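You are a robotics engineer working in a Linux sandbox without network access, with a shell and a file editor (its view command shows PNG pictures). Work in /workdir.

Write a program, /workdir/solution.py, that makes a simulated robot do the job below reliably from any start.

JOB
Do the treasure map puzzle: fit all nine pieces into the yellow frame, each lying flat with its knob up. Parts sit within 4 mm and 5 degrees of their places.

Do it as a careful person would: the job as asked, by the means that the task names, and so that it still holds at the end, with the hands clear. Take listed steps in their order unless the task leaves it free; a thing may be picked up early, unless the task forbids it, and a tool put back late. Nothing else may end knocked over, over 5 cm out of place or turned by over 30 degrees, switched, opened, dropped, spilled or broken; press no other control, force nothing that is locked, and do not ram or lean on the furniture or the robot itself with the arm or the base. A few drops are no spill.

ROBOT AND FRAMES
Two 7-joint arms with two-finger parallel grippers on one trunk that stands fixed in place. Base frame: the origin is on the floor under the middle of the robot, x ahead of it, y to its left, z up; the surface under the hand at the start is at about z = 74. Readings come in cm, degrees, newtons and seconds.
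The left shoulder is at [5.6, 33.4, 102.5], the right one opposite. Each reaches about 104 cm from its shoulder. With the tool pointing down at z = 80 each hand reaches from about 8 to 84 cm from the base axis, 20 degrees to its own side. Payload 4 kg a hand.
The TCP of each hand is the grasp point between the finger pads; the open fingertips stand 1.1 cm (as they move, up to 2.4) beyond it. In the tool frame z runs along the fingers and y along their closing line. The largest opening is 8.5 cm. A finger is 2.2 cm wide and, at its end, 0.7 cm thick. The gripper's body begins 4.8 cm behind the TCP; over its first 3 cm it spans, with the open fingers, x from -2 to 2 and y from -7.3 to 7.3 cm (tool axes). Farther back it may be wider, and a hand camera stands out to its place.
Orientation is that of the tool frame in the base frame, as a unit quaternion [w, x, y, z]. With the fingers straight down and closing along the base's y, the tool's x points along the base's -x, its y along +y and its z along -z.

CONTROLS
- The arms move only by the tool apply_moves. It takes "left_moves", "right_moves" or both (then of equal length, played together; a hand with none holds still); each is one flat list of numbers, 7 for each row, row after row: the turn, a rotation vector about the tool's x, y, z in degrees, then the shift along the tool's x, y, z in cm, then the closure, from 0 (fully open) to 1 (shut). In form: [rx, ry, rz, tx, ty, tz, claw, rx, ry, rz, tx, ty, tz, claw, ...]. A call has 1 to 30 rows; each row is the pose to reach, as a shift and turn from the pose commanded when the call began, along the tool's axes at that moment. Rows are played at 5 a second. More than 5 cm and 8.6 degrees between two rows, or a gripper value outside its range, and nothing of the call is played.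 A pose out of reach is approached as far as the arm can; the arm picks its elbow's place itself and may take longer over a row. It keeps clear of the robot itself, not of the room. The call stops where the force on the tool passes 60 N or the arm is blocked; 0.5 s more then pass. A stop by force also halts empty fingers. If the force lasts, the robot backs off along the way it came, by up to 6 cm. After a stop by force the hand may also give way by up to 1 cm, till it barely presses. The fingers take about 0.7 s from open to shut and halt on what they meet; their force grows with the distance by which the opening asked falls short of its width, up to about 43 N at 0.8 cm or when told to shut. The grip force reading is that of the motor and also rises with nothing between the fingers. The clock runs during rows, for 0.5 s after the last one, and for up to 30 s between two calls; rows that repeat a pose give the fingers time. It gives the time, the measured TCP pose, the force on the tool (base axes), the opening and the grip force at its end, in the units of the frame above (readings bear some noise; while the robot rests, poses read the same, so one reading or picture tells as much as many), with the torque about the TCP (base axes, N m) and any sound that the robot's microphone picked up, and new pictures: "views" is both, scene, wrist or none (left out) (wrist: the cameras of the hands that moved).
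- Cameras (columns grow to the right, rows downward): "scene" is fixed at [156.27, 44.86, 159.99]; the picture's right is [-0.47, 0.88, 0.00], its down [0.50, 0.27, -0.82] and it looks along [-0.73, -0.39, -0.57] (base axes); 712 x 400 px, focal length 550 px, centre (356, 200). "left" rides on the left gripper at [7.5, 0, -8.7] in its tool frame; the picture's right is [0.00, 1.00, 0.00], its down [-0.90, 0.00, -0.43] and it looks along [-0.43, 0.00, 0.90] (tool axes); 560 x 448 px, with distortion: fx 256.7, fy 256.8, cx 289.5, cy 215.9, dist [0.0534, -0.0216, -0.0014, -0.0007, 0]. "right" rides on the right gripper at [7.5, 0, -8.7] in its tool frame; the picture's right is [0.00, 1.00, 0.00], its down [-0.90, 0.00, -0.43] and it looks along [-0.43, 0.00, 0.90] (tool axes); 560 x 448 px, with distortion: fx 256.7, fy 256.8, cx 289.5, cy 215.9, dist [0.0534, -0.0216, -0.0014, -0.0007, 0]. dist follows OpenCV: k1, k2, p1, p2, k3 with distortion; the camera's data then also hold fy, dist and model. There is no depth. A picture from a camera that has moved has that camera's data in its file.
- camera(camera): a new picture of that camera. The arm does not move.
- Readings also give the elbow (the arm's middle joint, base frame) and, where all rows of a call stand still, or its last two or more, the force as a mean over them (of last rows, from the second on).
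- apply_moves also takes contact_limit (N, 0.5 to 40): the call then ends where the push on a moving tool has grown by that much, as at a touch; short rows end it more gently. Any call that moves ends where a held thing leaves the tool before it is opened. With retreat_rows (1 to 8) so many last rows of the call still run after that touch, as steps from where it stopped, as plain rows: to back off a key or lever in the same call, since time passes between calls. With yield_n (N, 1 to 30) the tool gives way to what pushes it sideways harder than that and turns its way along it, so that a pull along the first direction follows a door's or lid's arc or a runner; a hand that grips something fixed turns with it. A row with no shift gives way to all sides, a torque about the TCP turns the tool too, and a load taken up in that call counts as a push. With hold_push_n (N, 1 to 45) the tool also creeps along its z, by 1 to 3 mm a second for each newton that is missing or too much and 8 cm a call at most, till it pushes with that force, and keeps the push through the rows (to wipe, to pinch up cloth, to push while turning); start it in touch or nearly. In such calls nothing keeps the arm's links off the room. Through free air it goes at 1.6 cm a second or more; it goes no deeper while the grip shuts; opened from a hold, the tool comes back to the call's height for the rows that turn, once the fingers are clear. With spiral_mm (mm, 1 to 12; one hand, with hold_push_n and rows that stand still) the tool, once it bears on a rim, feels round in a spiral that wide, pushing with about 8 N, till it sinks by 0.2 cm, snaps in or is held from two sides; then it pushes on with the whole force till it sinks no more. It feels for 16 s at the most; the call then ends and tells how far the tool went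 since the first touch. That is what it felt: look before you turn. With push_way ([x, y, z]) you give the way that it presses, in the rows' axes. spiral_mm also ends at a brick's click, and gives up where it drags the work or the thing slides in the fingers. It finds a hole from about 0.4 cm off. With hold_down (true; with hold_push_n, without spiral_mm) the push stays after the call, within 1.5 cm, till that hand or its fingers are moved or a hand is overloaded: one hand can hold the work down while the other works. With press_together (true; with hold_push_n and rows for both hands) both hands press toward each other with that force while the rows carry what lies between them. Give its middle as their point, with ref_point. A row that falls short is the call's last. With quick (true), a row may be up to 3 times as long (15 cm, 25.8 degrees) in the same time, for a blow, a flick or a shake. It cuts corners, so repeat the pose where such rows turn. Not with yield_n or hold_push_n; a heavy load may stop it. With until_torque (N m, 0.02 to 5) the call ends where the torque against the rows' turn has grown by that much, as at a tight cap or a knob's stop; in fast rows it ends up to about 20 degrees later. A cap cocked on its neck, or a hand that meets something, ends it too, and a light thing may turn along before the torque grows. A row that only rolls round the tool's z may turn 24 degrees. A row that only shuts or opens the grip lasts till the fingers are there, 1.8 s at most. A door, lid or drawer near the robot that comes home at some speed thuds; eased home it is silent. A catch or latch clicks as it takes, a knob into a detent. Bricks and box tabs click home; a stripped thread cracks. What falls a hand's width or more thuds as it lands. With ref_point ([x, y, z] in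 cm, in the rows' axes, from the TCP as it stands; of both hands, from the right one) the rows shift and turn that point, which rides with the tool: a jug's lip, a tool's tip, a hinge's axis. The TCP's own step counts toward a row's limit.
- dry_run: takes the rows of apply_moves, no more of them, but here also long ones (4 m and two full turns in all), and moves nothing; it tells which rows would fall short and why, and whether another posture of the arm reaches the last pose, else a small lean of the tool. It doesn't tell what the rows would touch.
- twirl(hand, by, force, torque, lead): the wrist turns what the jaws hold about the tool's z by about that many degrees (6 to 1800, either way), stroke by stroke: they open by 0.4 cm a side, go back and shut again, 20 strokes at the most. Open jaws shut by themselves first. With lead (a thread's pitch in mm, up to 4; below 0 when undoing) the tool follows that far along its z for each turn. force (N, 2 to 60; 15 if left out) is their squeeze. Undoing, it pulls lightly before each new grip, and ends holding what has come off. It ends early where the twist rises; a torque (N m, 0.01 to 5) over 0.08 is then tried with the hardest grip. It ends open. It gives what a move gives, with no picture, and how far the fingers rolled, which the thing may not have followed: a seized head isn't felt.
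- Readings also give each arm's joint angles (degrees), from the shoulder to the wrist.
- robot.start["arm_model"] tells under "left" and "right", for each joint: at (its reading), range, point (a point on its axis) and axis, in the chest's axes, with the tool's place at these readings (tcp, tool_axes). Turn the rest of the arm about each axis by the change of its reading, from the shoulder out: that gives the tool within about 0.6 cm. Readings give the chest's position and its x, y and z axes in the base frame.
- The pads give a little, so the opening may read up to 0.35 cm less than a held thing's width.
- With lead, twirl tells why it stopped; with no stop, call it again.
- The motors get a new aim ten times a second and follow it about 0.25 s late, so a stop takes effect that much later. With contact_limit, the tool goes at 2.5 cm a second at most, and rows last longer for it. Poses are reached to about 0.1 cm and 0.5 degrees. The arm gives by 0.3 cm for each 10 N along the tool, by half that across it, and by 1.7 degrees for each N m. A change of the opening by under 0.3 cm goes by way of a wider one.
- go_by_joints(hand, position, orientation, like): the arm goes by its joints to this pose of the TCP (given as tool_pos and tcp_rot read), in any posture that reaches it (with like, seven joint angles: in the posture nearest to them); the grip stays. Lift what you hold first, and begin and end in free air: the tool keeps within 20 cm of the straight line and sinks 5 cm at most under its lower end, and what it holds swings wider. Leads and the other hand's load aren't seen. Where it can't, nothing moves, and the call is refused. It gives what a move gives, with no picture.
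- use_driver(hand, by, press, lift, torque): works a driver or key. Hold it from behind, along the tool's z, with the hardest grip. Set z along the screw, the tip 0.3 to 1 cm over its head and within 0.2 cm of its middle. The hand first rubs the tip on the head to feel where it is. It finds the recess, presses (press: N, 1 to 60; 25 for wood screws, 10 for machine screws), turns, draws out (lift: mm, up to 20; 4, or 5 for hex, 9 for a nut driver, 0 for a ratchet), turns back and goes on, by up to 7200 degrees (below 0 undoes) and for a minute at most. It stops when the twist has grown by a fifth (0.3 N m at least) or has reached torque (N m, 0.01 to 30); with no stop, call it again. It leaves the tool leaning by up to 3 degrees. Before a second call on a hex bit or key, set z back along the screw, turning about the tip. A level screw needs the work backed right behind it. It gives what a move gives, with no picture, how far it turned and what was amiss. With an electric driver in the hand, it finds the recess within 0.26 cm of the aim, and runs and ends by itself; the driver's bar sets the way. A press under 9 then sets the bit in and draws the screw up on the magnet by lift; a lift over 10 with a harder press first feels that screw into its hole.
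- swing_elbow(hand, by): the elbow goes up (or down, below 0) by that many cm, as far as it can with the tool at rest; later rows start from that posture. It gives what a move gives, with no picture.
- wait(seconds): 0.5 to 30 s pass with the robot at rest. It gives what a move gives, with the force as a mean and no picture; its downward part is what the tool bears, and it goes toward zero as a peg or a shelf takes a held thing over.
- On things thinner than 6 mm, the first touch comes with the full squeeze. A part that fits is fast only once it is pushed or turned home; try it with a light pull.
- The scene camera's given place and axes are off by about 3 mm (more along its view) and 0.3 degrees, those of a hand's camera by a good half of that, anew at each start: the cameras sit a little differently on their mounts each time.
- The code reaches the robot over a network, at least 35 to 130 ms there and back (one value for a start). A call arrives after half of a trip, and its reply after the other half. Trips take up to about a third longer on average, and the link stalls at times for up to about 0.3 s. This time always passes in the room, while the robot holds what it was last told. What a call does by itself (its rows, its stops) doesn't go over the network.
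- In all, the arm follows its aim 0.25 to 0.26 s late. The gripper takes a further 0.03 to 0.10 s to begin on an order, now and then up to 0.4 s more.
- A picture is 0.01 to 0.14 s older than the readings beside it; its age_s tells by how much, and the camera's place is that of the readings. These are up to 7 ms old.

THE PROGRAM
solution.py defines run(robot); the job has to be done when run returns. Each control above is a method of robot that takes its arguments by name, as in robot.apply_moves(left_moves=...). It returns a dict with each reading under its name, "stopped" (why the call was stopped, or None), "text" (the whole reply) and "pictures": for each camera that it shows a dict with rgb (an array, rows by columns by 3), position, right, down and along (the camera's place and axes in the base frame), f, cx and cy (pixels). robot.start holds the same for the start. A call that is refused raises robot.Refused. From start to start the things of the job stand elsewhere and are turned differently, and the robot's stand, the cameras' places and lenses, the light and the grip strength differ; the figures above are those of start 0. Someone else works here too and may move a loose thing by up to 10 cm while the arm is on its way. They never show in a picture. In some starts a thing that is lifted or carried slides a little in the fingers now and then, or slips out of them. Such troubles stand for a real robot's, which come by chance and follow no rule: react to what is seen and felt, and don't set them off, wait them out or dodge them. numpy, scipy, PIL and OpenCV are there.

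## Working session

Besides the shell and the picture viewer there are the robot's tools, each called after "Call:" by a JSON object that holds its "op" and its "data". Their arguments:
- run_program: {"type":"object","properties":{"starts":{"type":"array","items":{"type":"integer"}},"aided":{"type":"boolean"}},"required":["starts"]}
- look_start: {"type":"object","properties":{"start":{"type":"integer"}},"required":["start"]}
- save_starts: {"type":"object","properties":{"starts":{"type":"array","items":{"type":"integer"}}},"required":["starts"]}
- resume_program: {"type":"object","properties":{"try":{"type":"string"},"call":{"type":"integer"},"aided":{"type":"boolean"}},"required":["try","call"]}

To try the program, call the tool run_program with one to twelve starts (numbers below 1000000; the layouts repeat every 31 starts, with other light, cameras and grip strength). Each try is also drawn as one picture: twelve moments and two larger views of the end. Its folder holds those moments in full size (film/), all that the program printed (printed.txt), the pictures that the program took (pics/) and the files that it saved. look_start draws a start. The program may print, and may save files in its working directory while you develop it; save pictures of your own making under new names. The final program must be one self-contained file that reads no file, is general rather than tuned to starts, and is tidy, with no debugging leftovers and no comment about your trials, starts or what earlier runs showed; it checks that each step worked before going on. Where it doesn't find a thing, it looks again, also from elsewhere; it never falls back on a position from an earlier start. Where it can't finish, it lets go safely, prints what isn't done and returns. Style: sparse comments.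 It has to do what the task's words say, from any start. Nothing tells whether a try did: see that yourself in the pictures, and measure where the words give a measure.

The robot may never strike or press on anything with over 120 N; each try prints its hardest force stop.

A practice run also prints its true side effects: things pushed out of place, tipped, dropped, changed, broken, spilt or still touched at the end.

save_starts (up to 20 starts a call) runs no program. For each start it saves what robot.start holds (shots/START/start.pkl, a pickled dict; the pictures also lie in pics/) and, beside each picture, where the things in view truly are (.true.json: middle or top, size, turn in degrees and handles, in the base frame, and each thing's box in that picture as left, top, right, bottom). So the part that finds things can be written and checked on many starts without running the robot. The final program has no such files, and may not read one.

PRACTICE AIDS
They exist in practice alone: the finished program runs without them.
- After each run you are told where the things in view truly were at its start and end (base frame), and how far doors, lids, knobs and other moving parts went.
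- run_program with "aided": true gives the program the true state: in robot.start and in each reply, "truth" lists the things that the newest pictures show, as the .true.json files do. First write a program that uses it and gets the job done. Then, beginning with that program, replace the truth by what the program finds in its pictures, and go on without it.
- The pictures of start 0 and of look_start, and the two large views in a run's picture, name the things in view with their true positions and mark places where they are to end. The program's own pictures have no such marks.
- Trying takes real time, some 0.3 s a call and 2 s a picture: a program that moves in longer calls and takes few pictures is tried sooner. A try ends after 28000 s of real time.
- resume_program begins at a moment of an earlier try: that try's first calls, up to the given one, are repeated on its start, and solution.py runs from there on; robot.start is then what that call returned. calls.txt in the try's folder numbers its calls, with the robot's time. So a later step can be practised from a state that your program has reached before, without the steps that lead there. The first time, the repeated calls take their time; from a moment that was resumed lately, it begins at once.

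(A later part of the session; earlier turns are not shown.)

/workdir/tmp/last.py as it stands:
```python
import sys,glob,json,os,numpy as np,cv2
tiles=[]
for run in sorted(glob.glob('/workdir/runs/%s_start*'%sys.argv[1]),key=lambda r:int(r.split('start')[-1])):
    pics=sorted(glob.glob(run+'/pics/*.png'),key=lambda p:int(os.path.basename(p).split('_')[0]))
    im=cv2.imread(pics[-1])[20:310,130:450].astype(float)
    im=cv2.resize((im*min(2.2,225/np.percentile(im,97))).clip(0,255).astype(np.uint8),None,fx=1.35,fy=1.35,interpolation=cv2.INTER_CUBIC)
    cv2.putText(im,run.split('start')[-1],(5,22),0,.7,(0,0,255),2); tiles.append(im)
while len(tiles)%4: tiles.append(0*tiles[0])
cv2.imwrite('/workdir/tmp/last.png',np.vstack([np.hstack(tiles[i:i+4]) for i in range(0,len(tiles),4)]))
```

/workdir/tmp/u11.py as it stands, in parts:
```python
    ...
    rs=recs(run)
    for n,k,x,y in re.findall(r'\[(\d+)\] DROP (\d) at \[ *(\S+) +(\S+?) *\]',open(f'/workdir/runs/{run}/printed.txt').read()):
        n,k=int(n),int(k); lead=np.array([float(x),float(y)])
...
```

View /workdir/tmp/last016.png

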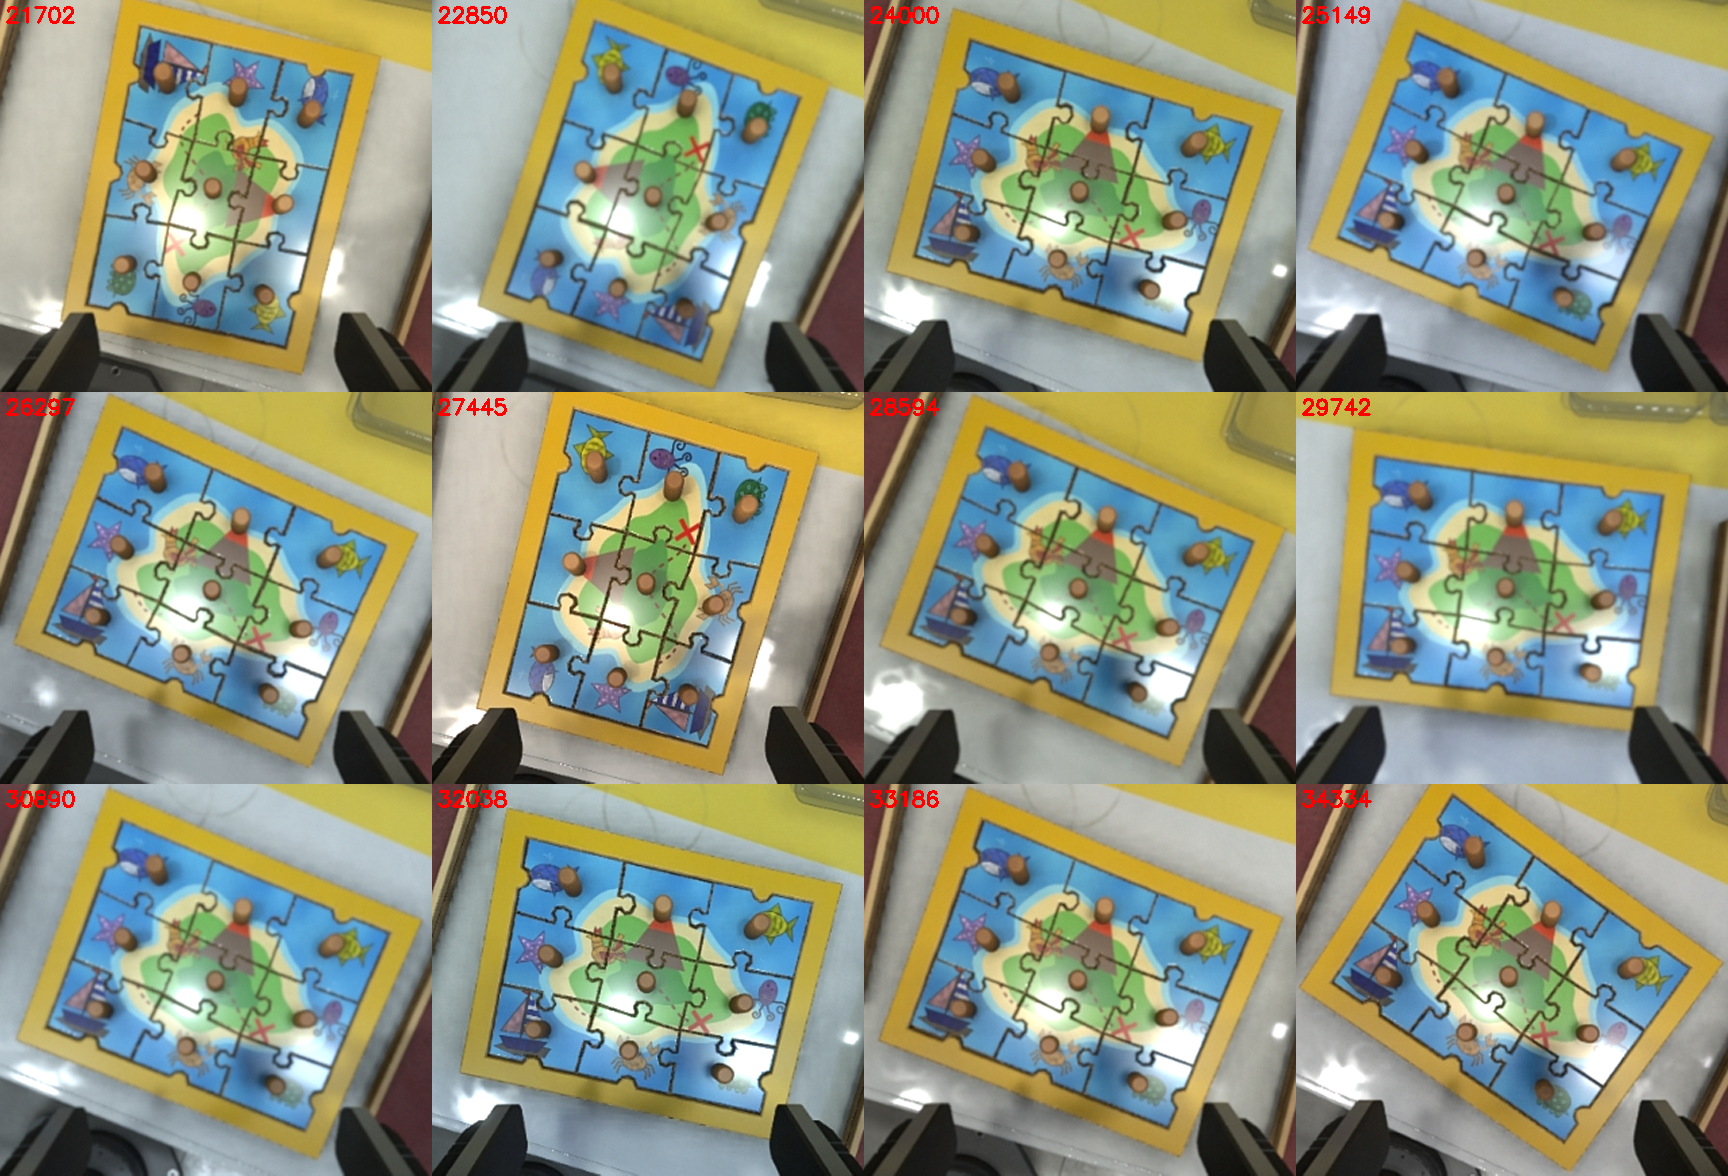

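Call:
{"op": "run_program", "data": {"starts": [35482,36632,37780,38928,40076,41224,42372,43520,44668,45816,46964]}}

```text
start 35482: the program ran to its end; ended at 368 s after 142 calls; force stops 0; side effects: none; picture: runs/017_start35482/film.png
truly, at the start (base frame, cm): puzzle frame middle [62.0, -22.2, 74.7], turned -89.0 degrees; puzzle piece middle [57.1, -53.5, 76.0], turned -1.0 degrees; puzzle piece middle [63.0, 27.3, 75.3], turned -75.0 degrees; puzzle piece middle [58.3, -3.3, 76.0], turned 88.0 degrees; puzzle piece middle [57.0, -42.1, 76.0], turned -31.0 degrees; puzzle piece middle [66.4, -61.8, 76.0], turned 115.0 degrees; puzzle piece middle [66.8, 16.1, 76.0], turned 176.0 degrees; puzzle piece middle [67.5, -49.0, 76.0], turned 23.0 degrees; puzzle piece middle [58.4, 16.1, 76.0], turned 97.0 degrees; puzzle piece middle [59.0, 7.0, 76.0], turned -152.0 degrees; puzzle tray middle [63.6, 6.6, 74.7], turned -92.0 degrees; spare puzzle tray middle [61.6, -51.6, 74.7], turned -91.0 degrees
truly, at the end (base frame, cm): puzzle frame middle [62.2, -22.2, 74.7], turned -88.0 degrees; puzzle piece middle [57.4, -16.6, 75.9], turned -88.0 degrees; puzzle piece middle [58.0, -22.1, 75.9], turned -88.0 degrees; puzzle piece middle [57.6, -27.8, 75.9], turned -89.0 degrees; puzzle piece middle [62.0, -16.1, 75.9], turned -89.0 degrees; puzzle piece middle [61.9, -22.2, 75.9], turned -88.0 degrees; puzzle piece middle [62.1, -28.3, 75.9], turned -89.0 degrees; puzzle piece middle [66.6, -16.5, 75.9], turned -89.0 degrees; puzzle piece middle [66.2, -22.1, 75.9], turned -89.0 degrees; puzzle piece middle [66.9, -27.6, 75.9], turned -88.0 degrees; spare puzzle tray middle [61.6, -51.6, 74.7], turned -91.0 degrees
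truly, parts that move: game box lid turns from 0 (shut) to 150 (open) degrees: -0 at the start, -0 to -0 on the way, -0 at the end
Setback: the piece slipped out of the fingers
All nine pieces are fitted.

start 36632: the program ran to its end; ended at 333 s after 125 calls; force stops 0; side effects: none; picture: runs/017_start36632/film.png
truly, at the start (base frame, cm): puzzle frame middle [57.4, -16.3, 74.7], turned -99.0 degrees; puzzle piece middle [54.3, -47.3, 76.0], turned 95.0 degrees; puzzle piece middle [62.2, 3.1, 76.0], turned 154.0 degrees; puzzle piece middle [53.6, 4.4, 76.0], turned 89.0 degrees; puzzle piece middle [52.6, -37.2, 76.0], turned -30.0 degrees; puzzle piece middle [55.8, -57.4, 76.0], turned 15.0 degrees; puzzle piece middle [63.6, 14.3, 76.0], turned 49.0 degrees; puzzle piece middle [63.4, -40.7, 76.0], turned 120.0 degrees; puzzle piece middle [57.2, 25.9, 76.0], turned -175.0 degrees; puzzle piece middle [54.2, 14.8, 76.0], turned -151.0 degrees; puzzle tray middle [58.8, 14.4, 74.7], turned -91.0 degrees; spare puzzle tray middle [57.4, -46.6, 74.7], turned -90.0 degrees; sponge middle [77.0, 20.0, 75.6]; tumbler middle [78.0, -5.0, 78.6], turned -90.0 degrees; clear game tray middle [84.0, -28.5, 75.3], turned -85.0 degrees
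truly, at the end (base frame, cm): puzzle frame middle [57.3, -16.3, 74.7], turned -99.0 degrees; puzzle piece middle [53.6, -10.0, 75.9], turned -100.0 degrees; puzzle piece middle [53.1, -15.5, 75.9], turned -99.0 degrees; puzzle piece middle [51.8, -21.1, 75.9], turned -99.0 degrees; puzzle piece middle [58.3, -10.4, 75.9], turned -99.0 degrees; puzzle piece middle [57.0, -16.2, 75.9], turned -99.0 degrees; puzzle piece middle [56.1, -22.2, 75.9], turned -99.0 degrees; puzzle piece middle [62.7, -11.5, 75.9], turned -99.0 degrees; puzzle piece middle [61.2, -16.9, 75.9], turned -99.0 degrees; puzzle piece middle [60.9, -22.4, 75.9], turned -99.0 degrees; spare puzzle tray middle [57.4, -46.6, 74.7], turned -90.0 degrees
truly, parts that move: game box lid turns from 0 (shut) to 150 (open) degrees: -0 at the start, -0 to -0 on the way, -0 at the end
All nine pieces are fitted.

start 37780: the program ran to its end; ended at 327 s after 124 calls; force stops 0; side effects: none; picture: runs/017_start37780/film.png
truly, at the start (base frame, cm): puzzle frame middle [59.8, -0.5, 74.7], turned -95.0 degrees; puzzle piece middle [60.3, -41.1, 76.0], turned -63.0 degrees; puzzle piece middle [68.5, 20.3, 76.0], turned -124.0 degrees; puzzle piece middle [58.3, 19.9, 76.0], turned 91.0 degrees; puzzle piece middle [55.5, -20.8, 76.0], turned -30.0 degrees; puzzle piece middle [55.9, -31.4, 76.0], turned 0.0 degrees; puzzle piece middle [67.9, 30.2, 76.0], turned 51.0 degrees; puzzle piece middle [65.6, -21.8, 76.0], turned 19.0 degrees; puzzle piece middle [63.0, 40.2, 76.0], turned 151.0 degrees; puzzle piece middle [58.5, 30.3, 76.0], turned -149.0 degrees; puzzle tray middle [63.0, 30.1, 74.7], turned -89.0 degrees; spare puzzle tray middle [60.2, -30.2, 74.7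], turned -90.0 degrees
truly, at the end (base frame, cm): puzzle frame middle [59.9, -0.6, 74.7], turned -94.0 degrees; puzzle piece middle [55.7, 5.5, 75.9], turned -95.0 degrees; puzzle piece middle [55.8, -0.1, 75.9], turned -94.0 degrees; puzzle piece middle [54.8, -5.8, 75.9], turned -95.0 degrees; puzzle piece middle [60.3, 5.5, 75.9], turned -95.0 degrees; puzzle piece middle [59.6, -0.5, 75.9], turned -94.0 degrees; puzzle piece middle [59.2, -6.6, 75.9], turned -95.0 degrees; puzzle piece middle [64.9, 4.7, 75.9], turned -94.0 degrees; puzzle piece middle [63.9, -0.8, 75.9], turned -94.0 degrees; puzzle piece middle [63.9, -6.4, 75.9], turned -94.0 degrees; spare puzzle tray middle [60.2, -30.2, 74.7], turned -90.0 degrees; puzzle tray middle [63.0, 30.1, 74.7], turned -89.0 degrees
truly, parts that move: game box lid turns from 0 (shut) to 150 (open) degrees: -0 at the start, -0 to -0 on the way, -0 at the end
All nine pieces are fitted.

start 38928: the program ran to its end; ended at 328 s after 123 calls; force stops 0; side effects: none; picture: runs/017_start38928/film.png
truly, at the start (base frame, cm): puzzle frame middle [66.9, -15.2, 74.7], turned -81.0 degrees; puzzle piece middle [62.1, -47.4, 76.0], turned -2.0 degrees; puzzle piece middle [76.7, 4.8, 76.0], turned 0.0 degrees; puzzle piece middle [65.1, 3.6, 76.0], turned 76.0 degrees; puzzle piece middle [66.0, -37.6, 76.0], turned 168.0 degrees; puzzle piece middle [62.0, -54.2, 76.0], turned 1.0 degrees; puzzle piece middle [74.7, 15.1, 76.0], turned 51.0 degrees; puzzle piece middle [72.9, -48.5, 76.0], turned 64.0 degrees; puzzle piece middle [66.8, 25.4, 76.0], turned 56.0 degrees; puzzle piece middle [63.7, 13.1, 76.0], turned -6.0 degrees; puzzle tray middle [69.8, 15.1, 74.7],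 turned -89.0 degrees
truly, at the end (base frame, cm): puzzle frame middle [66.9, -15.2, 74.7], turned -81.0 degrees; puzzle piece middle [61.4, -10.3, 75.9], turned -81.0 degrees; puzzle piece middle [62.7, -15.7, 75.9], turned -80.0 degrees; puzzle piece middle [63.1, -21.4, 75.9], turned -81.0 degrees; puzzle piece middle [65.9, -9.2, 75.9], turned -81.0 degrees; puzzle piece middle [66.6, -15.2, 75.9], turned -80.0 degrees; puzzle piece middle [67.6, -21.2, 75.9], turned -81.0 degrees; puzzle piece middle [70.5, -8.9, 75.9], turned -81.0 degrees; puzzle piece middle [70.8, -14.5, 75.9], turned -81.0 degrees; puzzle piece middle [72.2, -19.9, 75.9], turned -80.0 degrees; spare puzzle tray middle [66.6, -45.6, 74.7], turned -92.0 degrees
truly, parts that move: game box lid turns from 0 (shut) to 150 (open) degrees: -0 at the start, -0 to -0 on the way, -0 at the end
All nine pieces are fitted.

start 40076: the program ran to its end; ended at 331 s after 125 calls; force stops 0; side effects: none; picture: runs/017_start40076/film.png
truly, at the start (base frame, cm): puzzle frame middle [67.5, -18.9, 74.7], turned -89.0 degrees; puzzle piece middle [72.1, -48.2, 76.0], turned 45.0 degrees; puzzle piece middle [71.7, 4.2, 76.0], turned -179.0 degrees; puzzle piece middle [64.0, 4.2, 76.0], turned 98.0 degrees; puzzle piece middle [62.7, -38.0, 76.0], turned -36.0 degrees; puzzle piece middle [58.2, -57.9, 76.0], turned -84.0 degrees; puzzle piece middle [73.0, 18.4, 76.0], turned -90.0 degrees; puzzle piece middle [68.5, -58.5, 76.0], turned -104.0 degrees; puzzle piece middle [71.8, 27.3, 76.0], turned -100.0 degrees; puzzle piece middle [60.2, 22.5, 76.0], turned 80.0 degrees; puzzle tray middle [67.5, 14.9, 74.7], turned -82.0 degrees; spare puzzle tray middle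 [66.5, -47.8, 74.7], turned -96.0 degrees; sponge middle [87.0, 20.0, 75.6]
truly, at the end (base frame, cm): puzzle frame middle [67.5, -18.9, 74.7], turned -89.0 degrees; puzzle piece middle [62.9, -13.3, 75.9], turned -89.0 degrees; puzzle piece middle [63.4, -18.9, 75.9], turned -90.0 degrees; puzzle piece middle [62.9, -24.5, 75.9], turned -90.0 degrees; puzzle piece middle [67.6, -12.9, 75.9], turned -89.0 degrees; puzzle piece middle [67.3, -18.9, 75.9], turned -90.0 degrees; puzzle piece middle [67.3, -24.9, 75.9], turned -89.0 degrees; puzzle piece middle [72.1, -13.3, 75.9], turned -89.0 degrees; puzzle piece middle [71.5, -18.8, 75.9], turned -89.0 degrees; puzzle piece middle [72.1, -24.3, 75.9], turned -89.0 degrees; spare puzzle tray middle [66.5, -47.8, 74.7], turned -96.0 degrees
truly, parts that move: game box lid turns from 0 (shut) to 150 (open) degrees: -0 at the start, -0 to -0 on the way, -0 at the end
All nine pieces are fitted.

start 41224: the program ran to its end; ended at 357 s after 134 calls; force stops 0; side effects: none; picture: runs/017_start41224/film.png
truly, at the start (base frame, cm): puzzle frame middle [69.0, -9.4, 74.7], turned -96.0 degrees; puzzle piece middle [64.5, -49.1, 76.0], turned 48.0 degrees; puzzle piece middle [60.4, 32.6, 76.0], turned 111.0 degrees; puzzle piece middle [62.7, 12.8, 76.0], turned 92.0 degrees; puzzle piece middle [61.3, -28.9, 76.0], turned -33.0 degrees; puzzle piece middle [62.4, -39.1, 76.0], turned 4.0 degrees; puzzle piece middle [72.2, 23.1, 76.0], turned 52.0 degrees; puzzle piece middle [70.9, -29.6, 76.0], turned -68.0 degrees; puzzle piece middle [64.6, 41.6, 75.3], turned -19.0 degrees; puzzle piece middle [62.8, 23.2, 76.0], turned -148.0 degrees; puzzle tray middle [67.4,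 23.0, 74.7], turned -88.0 degrees; spare puzzle tray middle [65.6, -38.5, 74.7], turned -93.0 degrees
truly, at the end (base frame, cm): puzzle frame middle [69.0, -9.4, 74.7], turned -95.0 degrees; puzzle piece middle [65.0, -3.2, 75.9], turned -95.0 degrees; puzzle piece middle [64.8, -8.8, 75.9], turned -96.0 degrees; puzzle piece middle [63.7, -14.4, 75.9], turned -96.0 degrees; puzzle piece middle [69.6, -3.3, 75.9], turned -96.0 degrees; puzzle piece middle [68.7, -9.3, 75.9], turned -95.0 degrees; puzzle piece middle [68.2, -15.4, 75.9], turned -95.0 degrees; puzzle piece middle [74.1, -4.2, 75.9], turned -95.0 degrees; puzzle piece middle [73.0, -9.7, 75.9], turned -95.0 degrees; puzzle piece middle [73.0, -15.3, 75.9], turned -96.0 degrees; spare puzzle tray middle [65.6, -38.5, 74.7], turned -93.0 degrees
truly, parts that move: game box lid turns from 0 (shut) to 150 (open) degrees: -0 at the start, -0 to -0 on the way, -0 at the end
All nine pieces are fitted.

start 42372: the program ran to its end; ended at 366 s after 139 calls; force stops 0; side effects: none; picture: runs/017_start42372/film.png
truly, at the start (base frame, cm): puzzle frame middle [71.2, -11.5, 74.7], turned -95.0 degrees; puzzle piece middle [73.9, -52.5, 76.0], turned -86.0 degrees; puzzle piece middle [77.7, 8.9, 76.0], turned -120.0 degrees; puzzle piece middle [67.5, 7.9, 76.0], turned 95.0 degrees; puzzle piece middle [65.7, -30.0, 76.0], turned -10.0 degrees; puzzle piece middle [76.4, -43.9, 76.0], turned 178.0 degrees; puzzle piece middle [76.4, 18.7, 76.0], turned 55.0 degrees; puzzle piece middle [64.5, -40.3, 76.0], turned -90.0 degrees; puzzle piece middle [72.6, 29.9, 76.0], turned -3.0 degrees; puzzle piece middle [67.0, 18.3, 76.0], turned -145.0 degrees; puzzle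 tray middle [71.6, 18.4, 74.7], turned -85.0 degrees; spare puzzle tray middle [71.5, -41.8, 74.7], turned -92.0 degrees
truly, at the end (base frame, cm): puzzle frame middle [71.2, -11.5, 74.7], turned -95.0 degrees; puzzle piece middle [67.1, -5.4, 75.9], turned -95.0 degrees; puzzle piece middle [67.1, -11.0, 75.9], turned -95.0 degrees; puzzle piece middle [66.0, -16.6, 75.9], turned -95.0 degrees; puzzle piece middle [71.8, -5.4, 75.9], turned -95.0 degrees; puzzle piece middle [70.9, -11.4, 75.9], turned -95.0 degrees; puzzle piece middle [70.5, -17.5, 75.9], turned -95.0 degrees; puzzle piece middle [76.3, -6.3, 75.9], turned -95.0 degrees; puzzle piece middle [75.2, -11.7, 75.9], turned -95.0 degrees; puzzle piece middle [75.3, -17.4, 75.9], turned -95.0 degrees; spare puzzle tray middle [71.5, -41.8, 74.7], turned -92.0 degrees
truly, parts that move: game box lid turns from 0 (shut) to 150 (open) degrees: -0 at the start, -0 to -0 on the way, -0 at the end
All nine pieces are fitted.

start 43520: the program ran to its end; ended at 359 s after 135 calls; force stops 0; side effects: none; picture: runs/017_start43520/film.png
truly, at the start (base frame, cm): puzzle frame middle [60.5, -13.4, 74.7], turned -90.0 degrees; puzzle piece middle [59.5, -43.1, 76.0], turned -134.0 degrees; puzzle piece middle [70.4, 10.6, 76.0], turned 21.0 degrees; puzzle piece middle [60.1, 9.6, 76.0], turned 96.0 degrees; puzzle piece middle [57.6, -33.5, 76.0], turned -106.0 degrees; puzzle piece middle [58.1, -51.2, 76.0], turned 179.0 degrees; puzzle piece middle [68.8, 20.6, 76.0], turned 56.0 degrees; puzzle piece middle [68.0, -30.0, 76.0], turned 24.0 degrees; puzzle piece middle [57.6, 30.7, 76.0], turned 95.0 degrees; puzzle piece middle [59.4, 20.0, 76.0], turned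 -144.0 degrees; puzzle tray middle [64.0, 20.2, 74.7], turned -84.0 degrees; spare puzzle tray middle [62.4, -41.8, 74.7], turned -89.0 degrees; sponge middle [82.0, 25.0, 75.6]
truly, at the end (base frame, cm): puzzle frame middle [60.5, -13.4, 74.7], turned -90.0 degrees; puzzle piece middle [55.9, -7.8, 75.9], turned -90.0 degrees; puzzle piece middle [56.3, -13.3, 75.9], turned -89.0 degrees; puzzle piece middle [55.8, -19.0, 75.9], turned -90.0 degrees; puzzle piece middle [60.5, -7.3, 75.9], turned -90.0 degrees; puzzle piece middle [60.2, -13.3, 75.9], turned -89.0 degrees; puzzle piece middle [60.3, -19.5, 75.9], turned -89.0 degrees; puzzle piece middle [65.0, -7.8, 75.9], turned -89.0 degrees; puzzle piece middle [64.5, -13.3, 75.9], turned -90.0 degrees; puzzle piece middle [65.0, -18.9, 75.9], turned -89.0 degrees; spare puzzle tray middle [62.4, -41.8, 74.7], turned -89.0 degrees
truly, parts that move: game box lid turns from 0 (shut) to 150 (open) degrees: -0 at the start, -0 to -0 on the way, -0 at the end
Setback: the piece of row 2, column 2 does not lie as it did
All nine pieces are fitted.

start 44668: the program ran to its end; ended at 346 s after 130 calls; force stops 0; side effects: none; picture: runs/017_start44668/film.png
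truly, at the start (base frame, cm): puzzle frame middle [61.7, -3.0, 74.7], turned -81.0 degrees; puzzle piece middle [60.7, -43.1, 76.0], turned 86.0 degrees; puzzle piece middle [70.4, 16.3, 76.0], turned 83.0 degrees; puzzle piece middle [60.5, 16.3, 76.0], turned 174.0 degrees; puzzle piece middle [55.8, -21.6, 76.0], turned -169.0 degrees; puzzle piece middle [65.7, -35.4, 76.0], turned 176.0 degrees; puzzle piece middle [69.0, 27.3, 76.0], turned 46.0 degrees; puzzle piece middle [66.4, -27.3, 76.0], turned 116.0 degrees; puzzle piece middle [62.7, 38.9, 76.0], turned 18.0 degrees; puzzle piece middle [57.2, 28.7, 76.0], turned 77.0 degrees; puzzle tray middle [64.2, 27.7, 74.7], turned -94.0 degrees; sponge middle [82.0, 35.0, 75.6]; spare puzzle tray middle [60.9, -33.2, 74.7], turned -94.0 degrees
truly, at the end (base frame, cm): puzzle frame middle [61.6, -3.0, 74.7], turned -81.0 degrees; puzzle piece middle [56.2, 2.0, 75.9], turned -81.0 degrees; puzzle piece middle [57.5, -3.4, 75.9], turned -81.0 degrees; puzzle piece middle [57.9, -9.1, 75.9], turned -81.0 degrees; puzzle piece middle [60.6, 3.1, 75.9], turned -81.0 degrees; puzzle piece middle [61.3, -2.9, 75.9], turned -80.0 degrees; puzzle piece middle [62.3, -8.9, 75.9], turned -81.0 degrees; puzzle piece middle [65.3, 3.3, 75.9], turned -81.0 degrees; puzzle piece middle [65.6, -2.3, 75.9], turned -81.0 degrees; puzzle piece middle [66.9, -7.7, 75.9], turned -81.0 degrees; spare puzzle tray middle [60.9, -33.2, 74.7], turned -94.0 degrees; puzzle tray middle [64.2, 27.7, 74.7], turned -94.0 degrees
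truly, parts that move: game box lid turns from 0 (shut) to 150 (open) degrees: -0 at the start, -0 to -0 on the way, -0 at the end
All nine pieces are fitted.

start 45816: the program ran to its end; ended at 322 s after 126 calls; force stops 0; side effects: none; picture: runs/017_start45816/film.png
truly, at the start (base frame, cm): puzzle frame middle [58.9, -16.2, 74.7], turned -91.0 degrees; puzzle piece middle [51.3, -56.1, 76.0], turned 85.0 degrees; puzzle piece middle [64.0, 5.7, 76.0], turned -118.0 degrees; puzzle piece middle [53.8, 4.4, 76.0], turned 97.0 degrees; puzzle piece middle [51.5, -37.2, 76.0], turned -28.0 degrees; puzzle piece middle [62.5, -57.1, 76.0], turned -19.0 degrees; puzzle piece middle [62.4, 15.5, 76.0], turned 57.0 degrees; puzzle piece middle [62.5, -45.0, 76.0], turned -107.0 degrees; puzzle piece middle [56.3, 26.4, 76.0], turned -1.0 degrees; puzzle piece middle [53.0, 14.7, 76.0], turned -143.0 degrees; puzzle tray middle [57.6, 15.0, 74.7], turned -83.0 degrees; sponge middle [77.0, 20.0, 75.6]; spare puzzle tray middle [56.6, -46.4, 74.7], turned -88.0 degrees; tumbler middle [78.0, -5.0, 78.6], turned -90.0 degrees; clear game tray middle [84.0, -28.5, 75.3], turned -85.0 degrees
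truly, at the end (base frame, cm): puzzle frame middle [58.9, -16.2, 74.7], turned -91.0 degrees; puzzle piece middle [54.5, -10.4, 75.9], turned -92.0 degrees; puzzle piece middle [54.7, -15.9, 75.9], turned -92.0 degrees; puzzle piece middle [54.0, -21.6, 75.9], turned -91.0 degrees; puzzle piece middle [59.1, -10.1, 75.9], turned -92.0 degrees; puzzle piece middle [58.6, -16.1, 75.9], turned -91.0 degrees; puzzle piece middle [58.5, -22.2, 75.9], turned -91.0 degrees; puzzle piece middle [63.6, -10.7, 75.9], turned -91.0 degrees; puzzle piece middle [62.9, -16.2, 75.9], turned -91.0 degrees; puzzle piece middle [63.3, -21.7, 75.9], turned -91.0 degrees; spare puzzle tray middle [56.6, -46.4, 74.7], turned -88.0 degrees
truly, parts that move: game box lid turns from 0 (shut) to 150 (open) degrees: -0 at the start, -0 to -0 on the way, -0 at the end
All nine pieces are fitted.

start 46964: the program ran to its end; ended at 324 s after 125 calls; force stops 0; side effects: none; picture: runs/017_start46964/film.png
truly, at the start (base frame, cm): puzzle frame middle [60.2, -6.5, 74.7], turned -100.0 degrees; puzzle piece middle [57.0, -39.4, 76.0], turned 4.0 degrees; puzzle piece middle [67.3, 15.1, 76.0], turned -22.0 degrees; puzzle piece middle [56.0, 13.1, 76.0], turned 90.0 degrees; puzzle piece middle [54.8, -30.0, 76.0], turned -43.0 degrees; puzzle piece middle [63.8, -47.7, 76.0], turned 153.0 degrees; puzzle piece middle [66.4, 26.6, 76.0], turned 156.0 degrees; puzzle piece middle [67.0, -27.5, 76.0], turned 21.0 degrees; puzzle piece middle [56.4, 33.6, 76.0], turned 46.0 degrees; puzzle piece middle [56.4, 23.5, 76.0], turned -150.0 degrees; spare puzzle tray middle [61.3, -37.1, 74.7], turned -86.0 degrees; puzzle tray middle [60.9, 23.3, 74.7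], turned -90.0 degrees
truly, at the end (base frame, cm): puzzle frame middle [60.2, -6.4, 74.7], turned -100.0 degrees; puzzle piece middle [56.6, 0.0, 75.9], turned -100.0 degrees; puzzle piece middle [56.1, -5.6, 75.9], turned -99.0 degrees; puzzle piece middle [54.7, -11.1, 75.9], turned -100.0 degrees; puzzle piece middle [61.2, -0.4, 75.9], turned -101.0 degrees; puzzle piece middle [59.9, -6.3, 75.9], turned -99.0 degrees; puzzle piece middle [59.0, -12.4, 75.9], turned -99.0 degrees; puzzle piece middle [65.7, -1.7, 75.9], turned -101.0 degrees; puzzle piece middle [64.1, -7.1, 75.9], turned -100.0 degrees; puzzle piece middle [63.7, -12.7, 75.9], turned -99.0 degrees; spare puzzle tray middle [61.3, -37.1, 74.7], turned -86.0 degrees; puzzle tray middle [60.9, 23.3, 74.7], turned -90.0 degrees
truly, parts that move: game box lid turns from 0 (shut) to 150 (open) degrees: -0 at the start, -0 to -0 on the way, -0 at the end
All nine pieces are fitted.
```

```bash
cd /workdir && md5sum solution.py && python3 tmp/last.py 017 && cp tmp/last.png tmp/last017.png && ls -d runs/01[567]_start* | wc -l && grep -H -v '^All nine' runs/01[567]_start*/printed.txt | sed 's#runs/##; s#/printed.txt##' ; echo; grep -l 'All nine' runs/01[567]_start*/printed.txt | wc -l; ls runs/017_start35482
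```

```text
0fcd35c6a59f54f15b79d32b056a3b79  solution.py
35
015_start14032:Setback: the piece slipped out of the fingers
015_start3104:Setback: the piece of row 2, column 2 does not lie as it did
015_start4127:Setback: the piece slipped out of the fingers
015_start4127:Setback: the piece of row 3, column 3 does not lie as it did
015_start5209:Setback: the fingers missed the knob
015_start5209:Setback: the piece slipped out of the fingers
016_start21702:Setback: the piece of row 2, column 3 does not lie as it did
016_start25149:Setback: the piece of row 2, column 1 does not lie as it did
016_start26297:Setback: the piece of row 3, column 1 does not lie as it did
016_start26297:Setback: the piece slipped out of the fingers
016_start26297:Setback: the piece slipped out of the fingers
016_start30890:Setback: the piece slipped out of the fingers
016_start32038:Setback: the piece slipped out of the fingers
016_start33186:Setback: the piece of row 2, column 2 does not lie as it did
017_start35482:Setback: the piece slipped out of the fingers
017_start43520:Setback: the piece of row 2, column 2 does not lie as it did

35
calls.txt
film
film.png
pics
printed.txt
solution.py
```

View /workdir/tmp/last017.png

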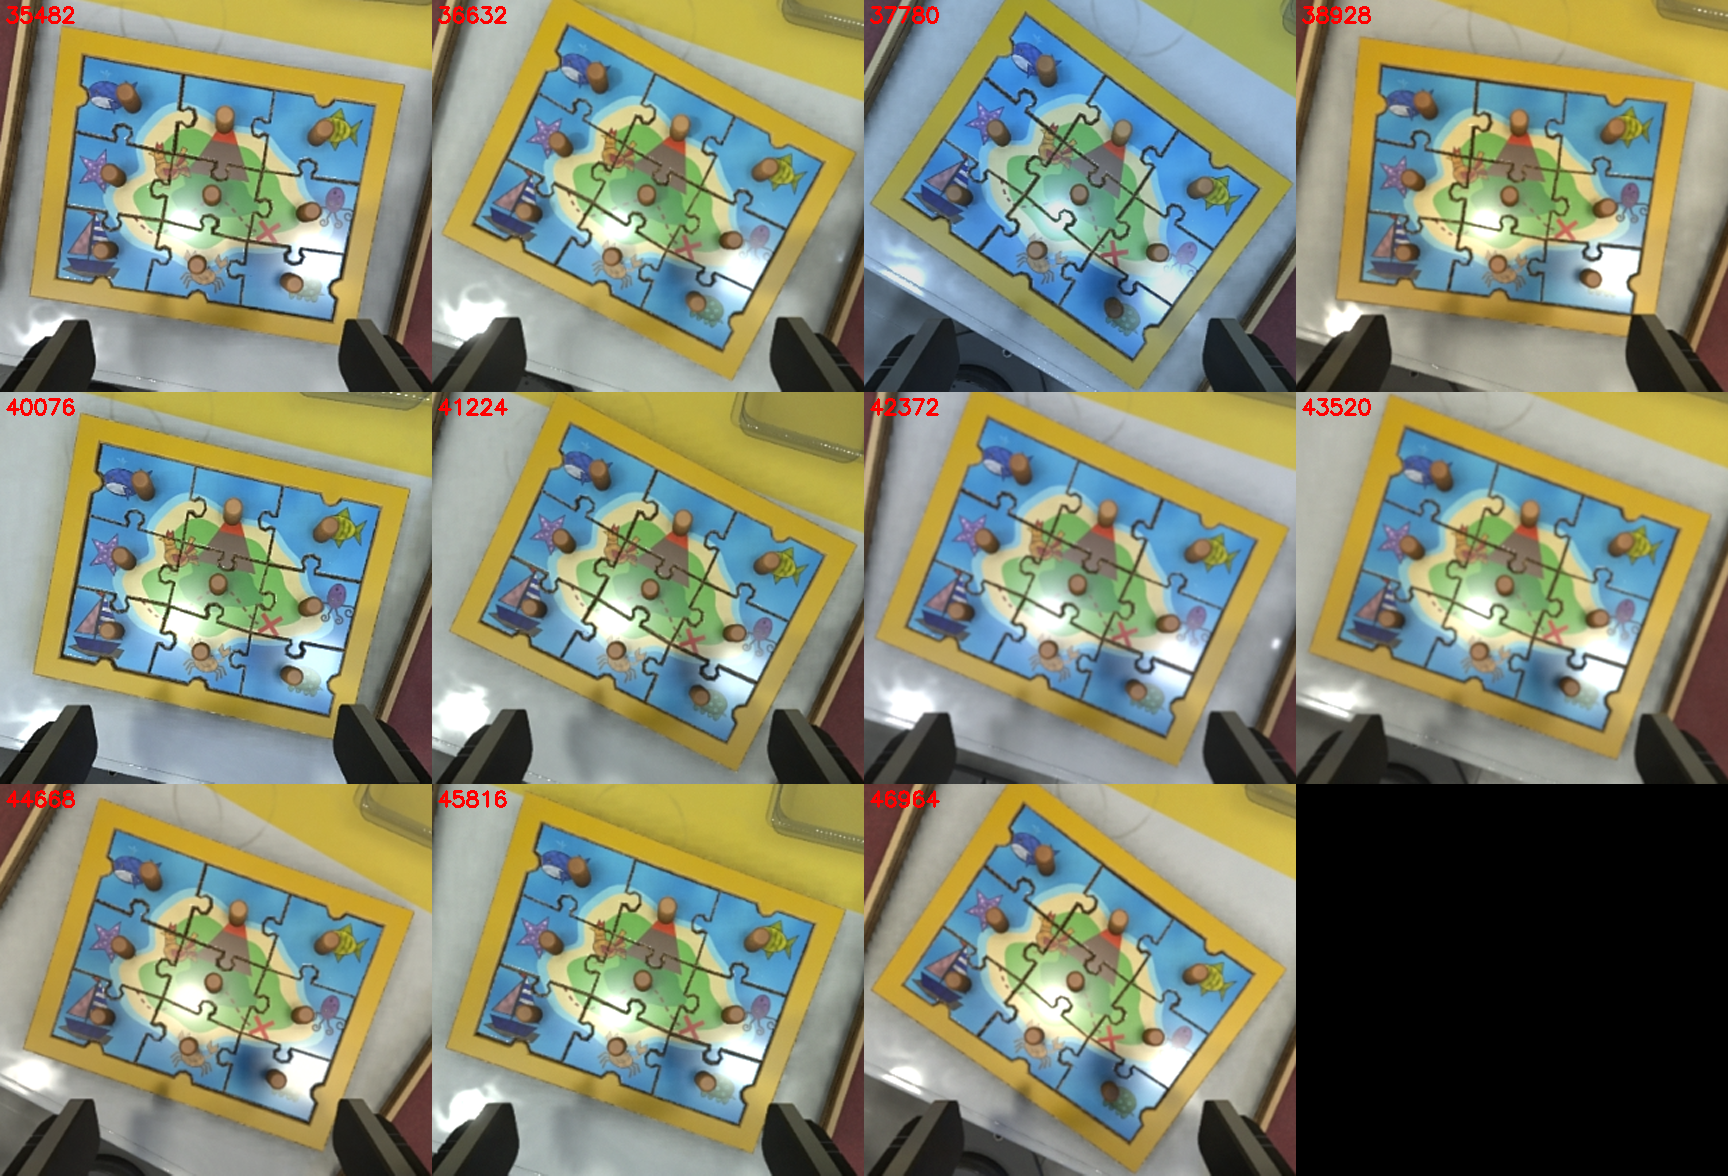

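```bash
cd /workdir && cmp solution.py runs/017_start46964/solution.py && echo "same as the tried file"; grep -nE '^\s*(import|from) ' solution.py; echo "--- file access / aids:"; grep -nE '\bopen\(|imread|imwrite|pickle|np\.load|np\.save|truth|json|os\.|DEBUG|TODO' solution.py; echo "--- prints:"; grep -n 'print(' solution.py; echo "--- comments:"; grep -n '#' solution.py; python3 -m pyflakes solution.py 2>&1 | head
```

```text
same as the tried file
5:from collections import Counter, namedtuple
6:from contextlib import suppress
7:from functools import lru_cache
8:from itertools import product
10:import cv2
11:import numpy as np
12:from scipy.fft import irfft2, next_fast_len, rfft2
13:from scipy.ndimage import gaussian_filter1d
14:from scipy.spatial.transform import Rotation
--- file access / aids:
--- prints:
944:            print('Setback:', setback)
956:        print('Not fitted:', '; '.join(undone))
958:        print('All nine pieces are fitted.' if checked else 'All nine pieces were put in, but the last check failed.')
--- comments:
16:# The puzzle's cut in the frame's axes: the corners of the 3 x 3 cells, and how far along each
17:# side its tab sits (the sign tells whether it bulges to the right or left, 0 is a plain side).
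327:        # Beyond a top edge comes a darker, wood-coloured wall wherever the camera can see that wall.
469:        # Rows count from the commanded pose, which gives way to the measured one at a stop.
556:# The ways in which a piece can lie: flat, or with one side propped up.
684:        # A known piece that does not show may lie under the one sought, so its place is searched too.
786:        # The fingertips feel for the face, which tells its height better than the picture does.
854:        # Patting the face presses it home and tells whether it lies level with the rest.
917:            # A piece that slipped lies some way back along the path.
python3.13: No module named pyflakes
```

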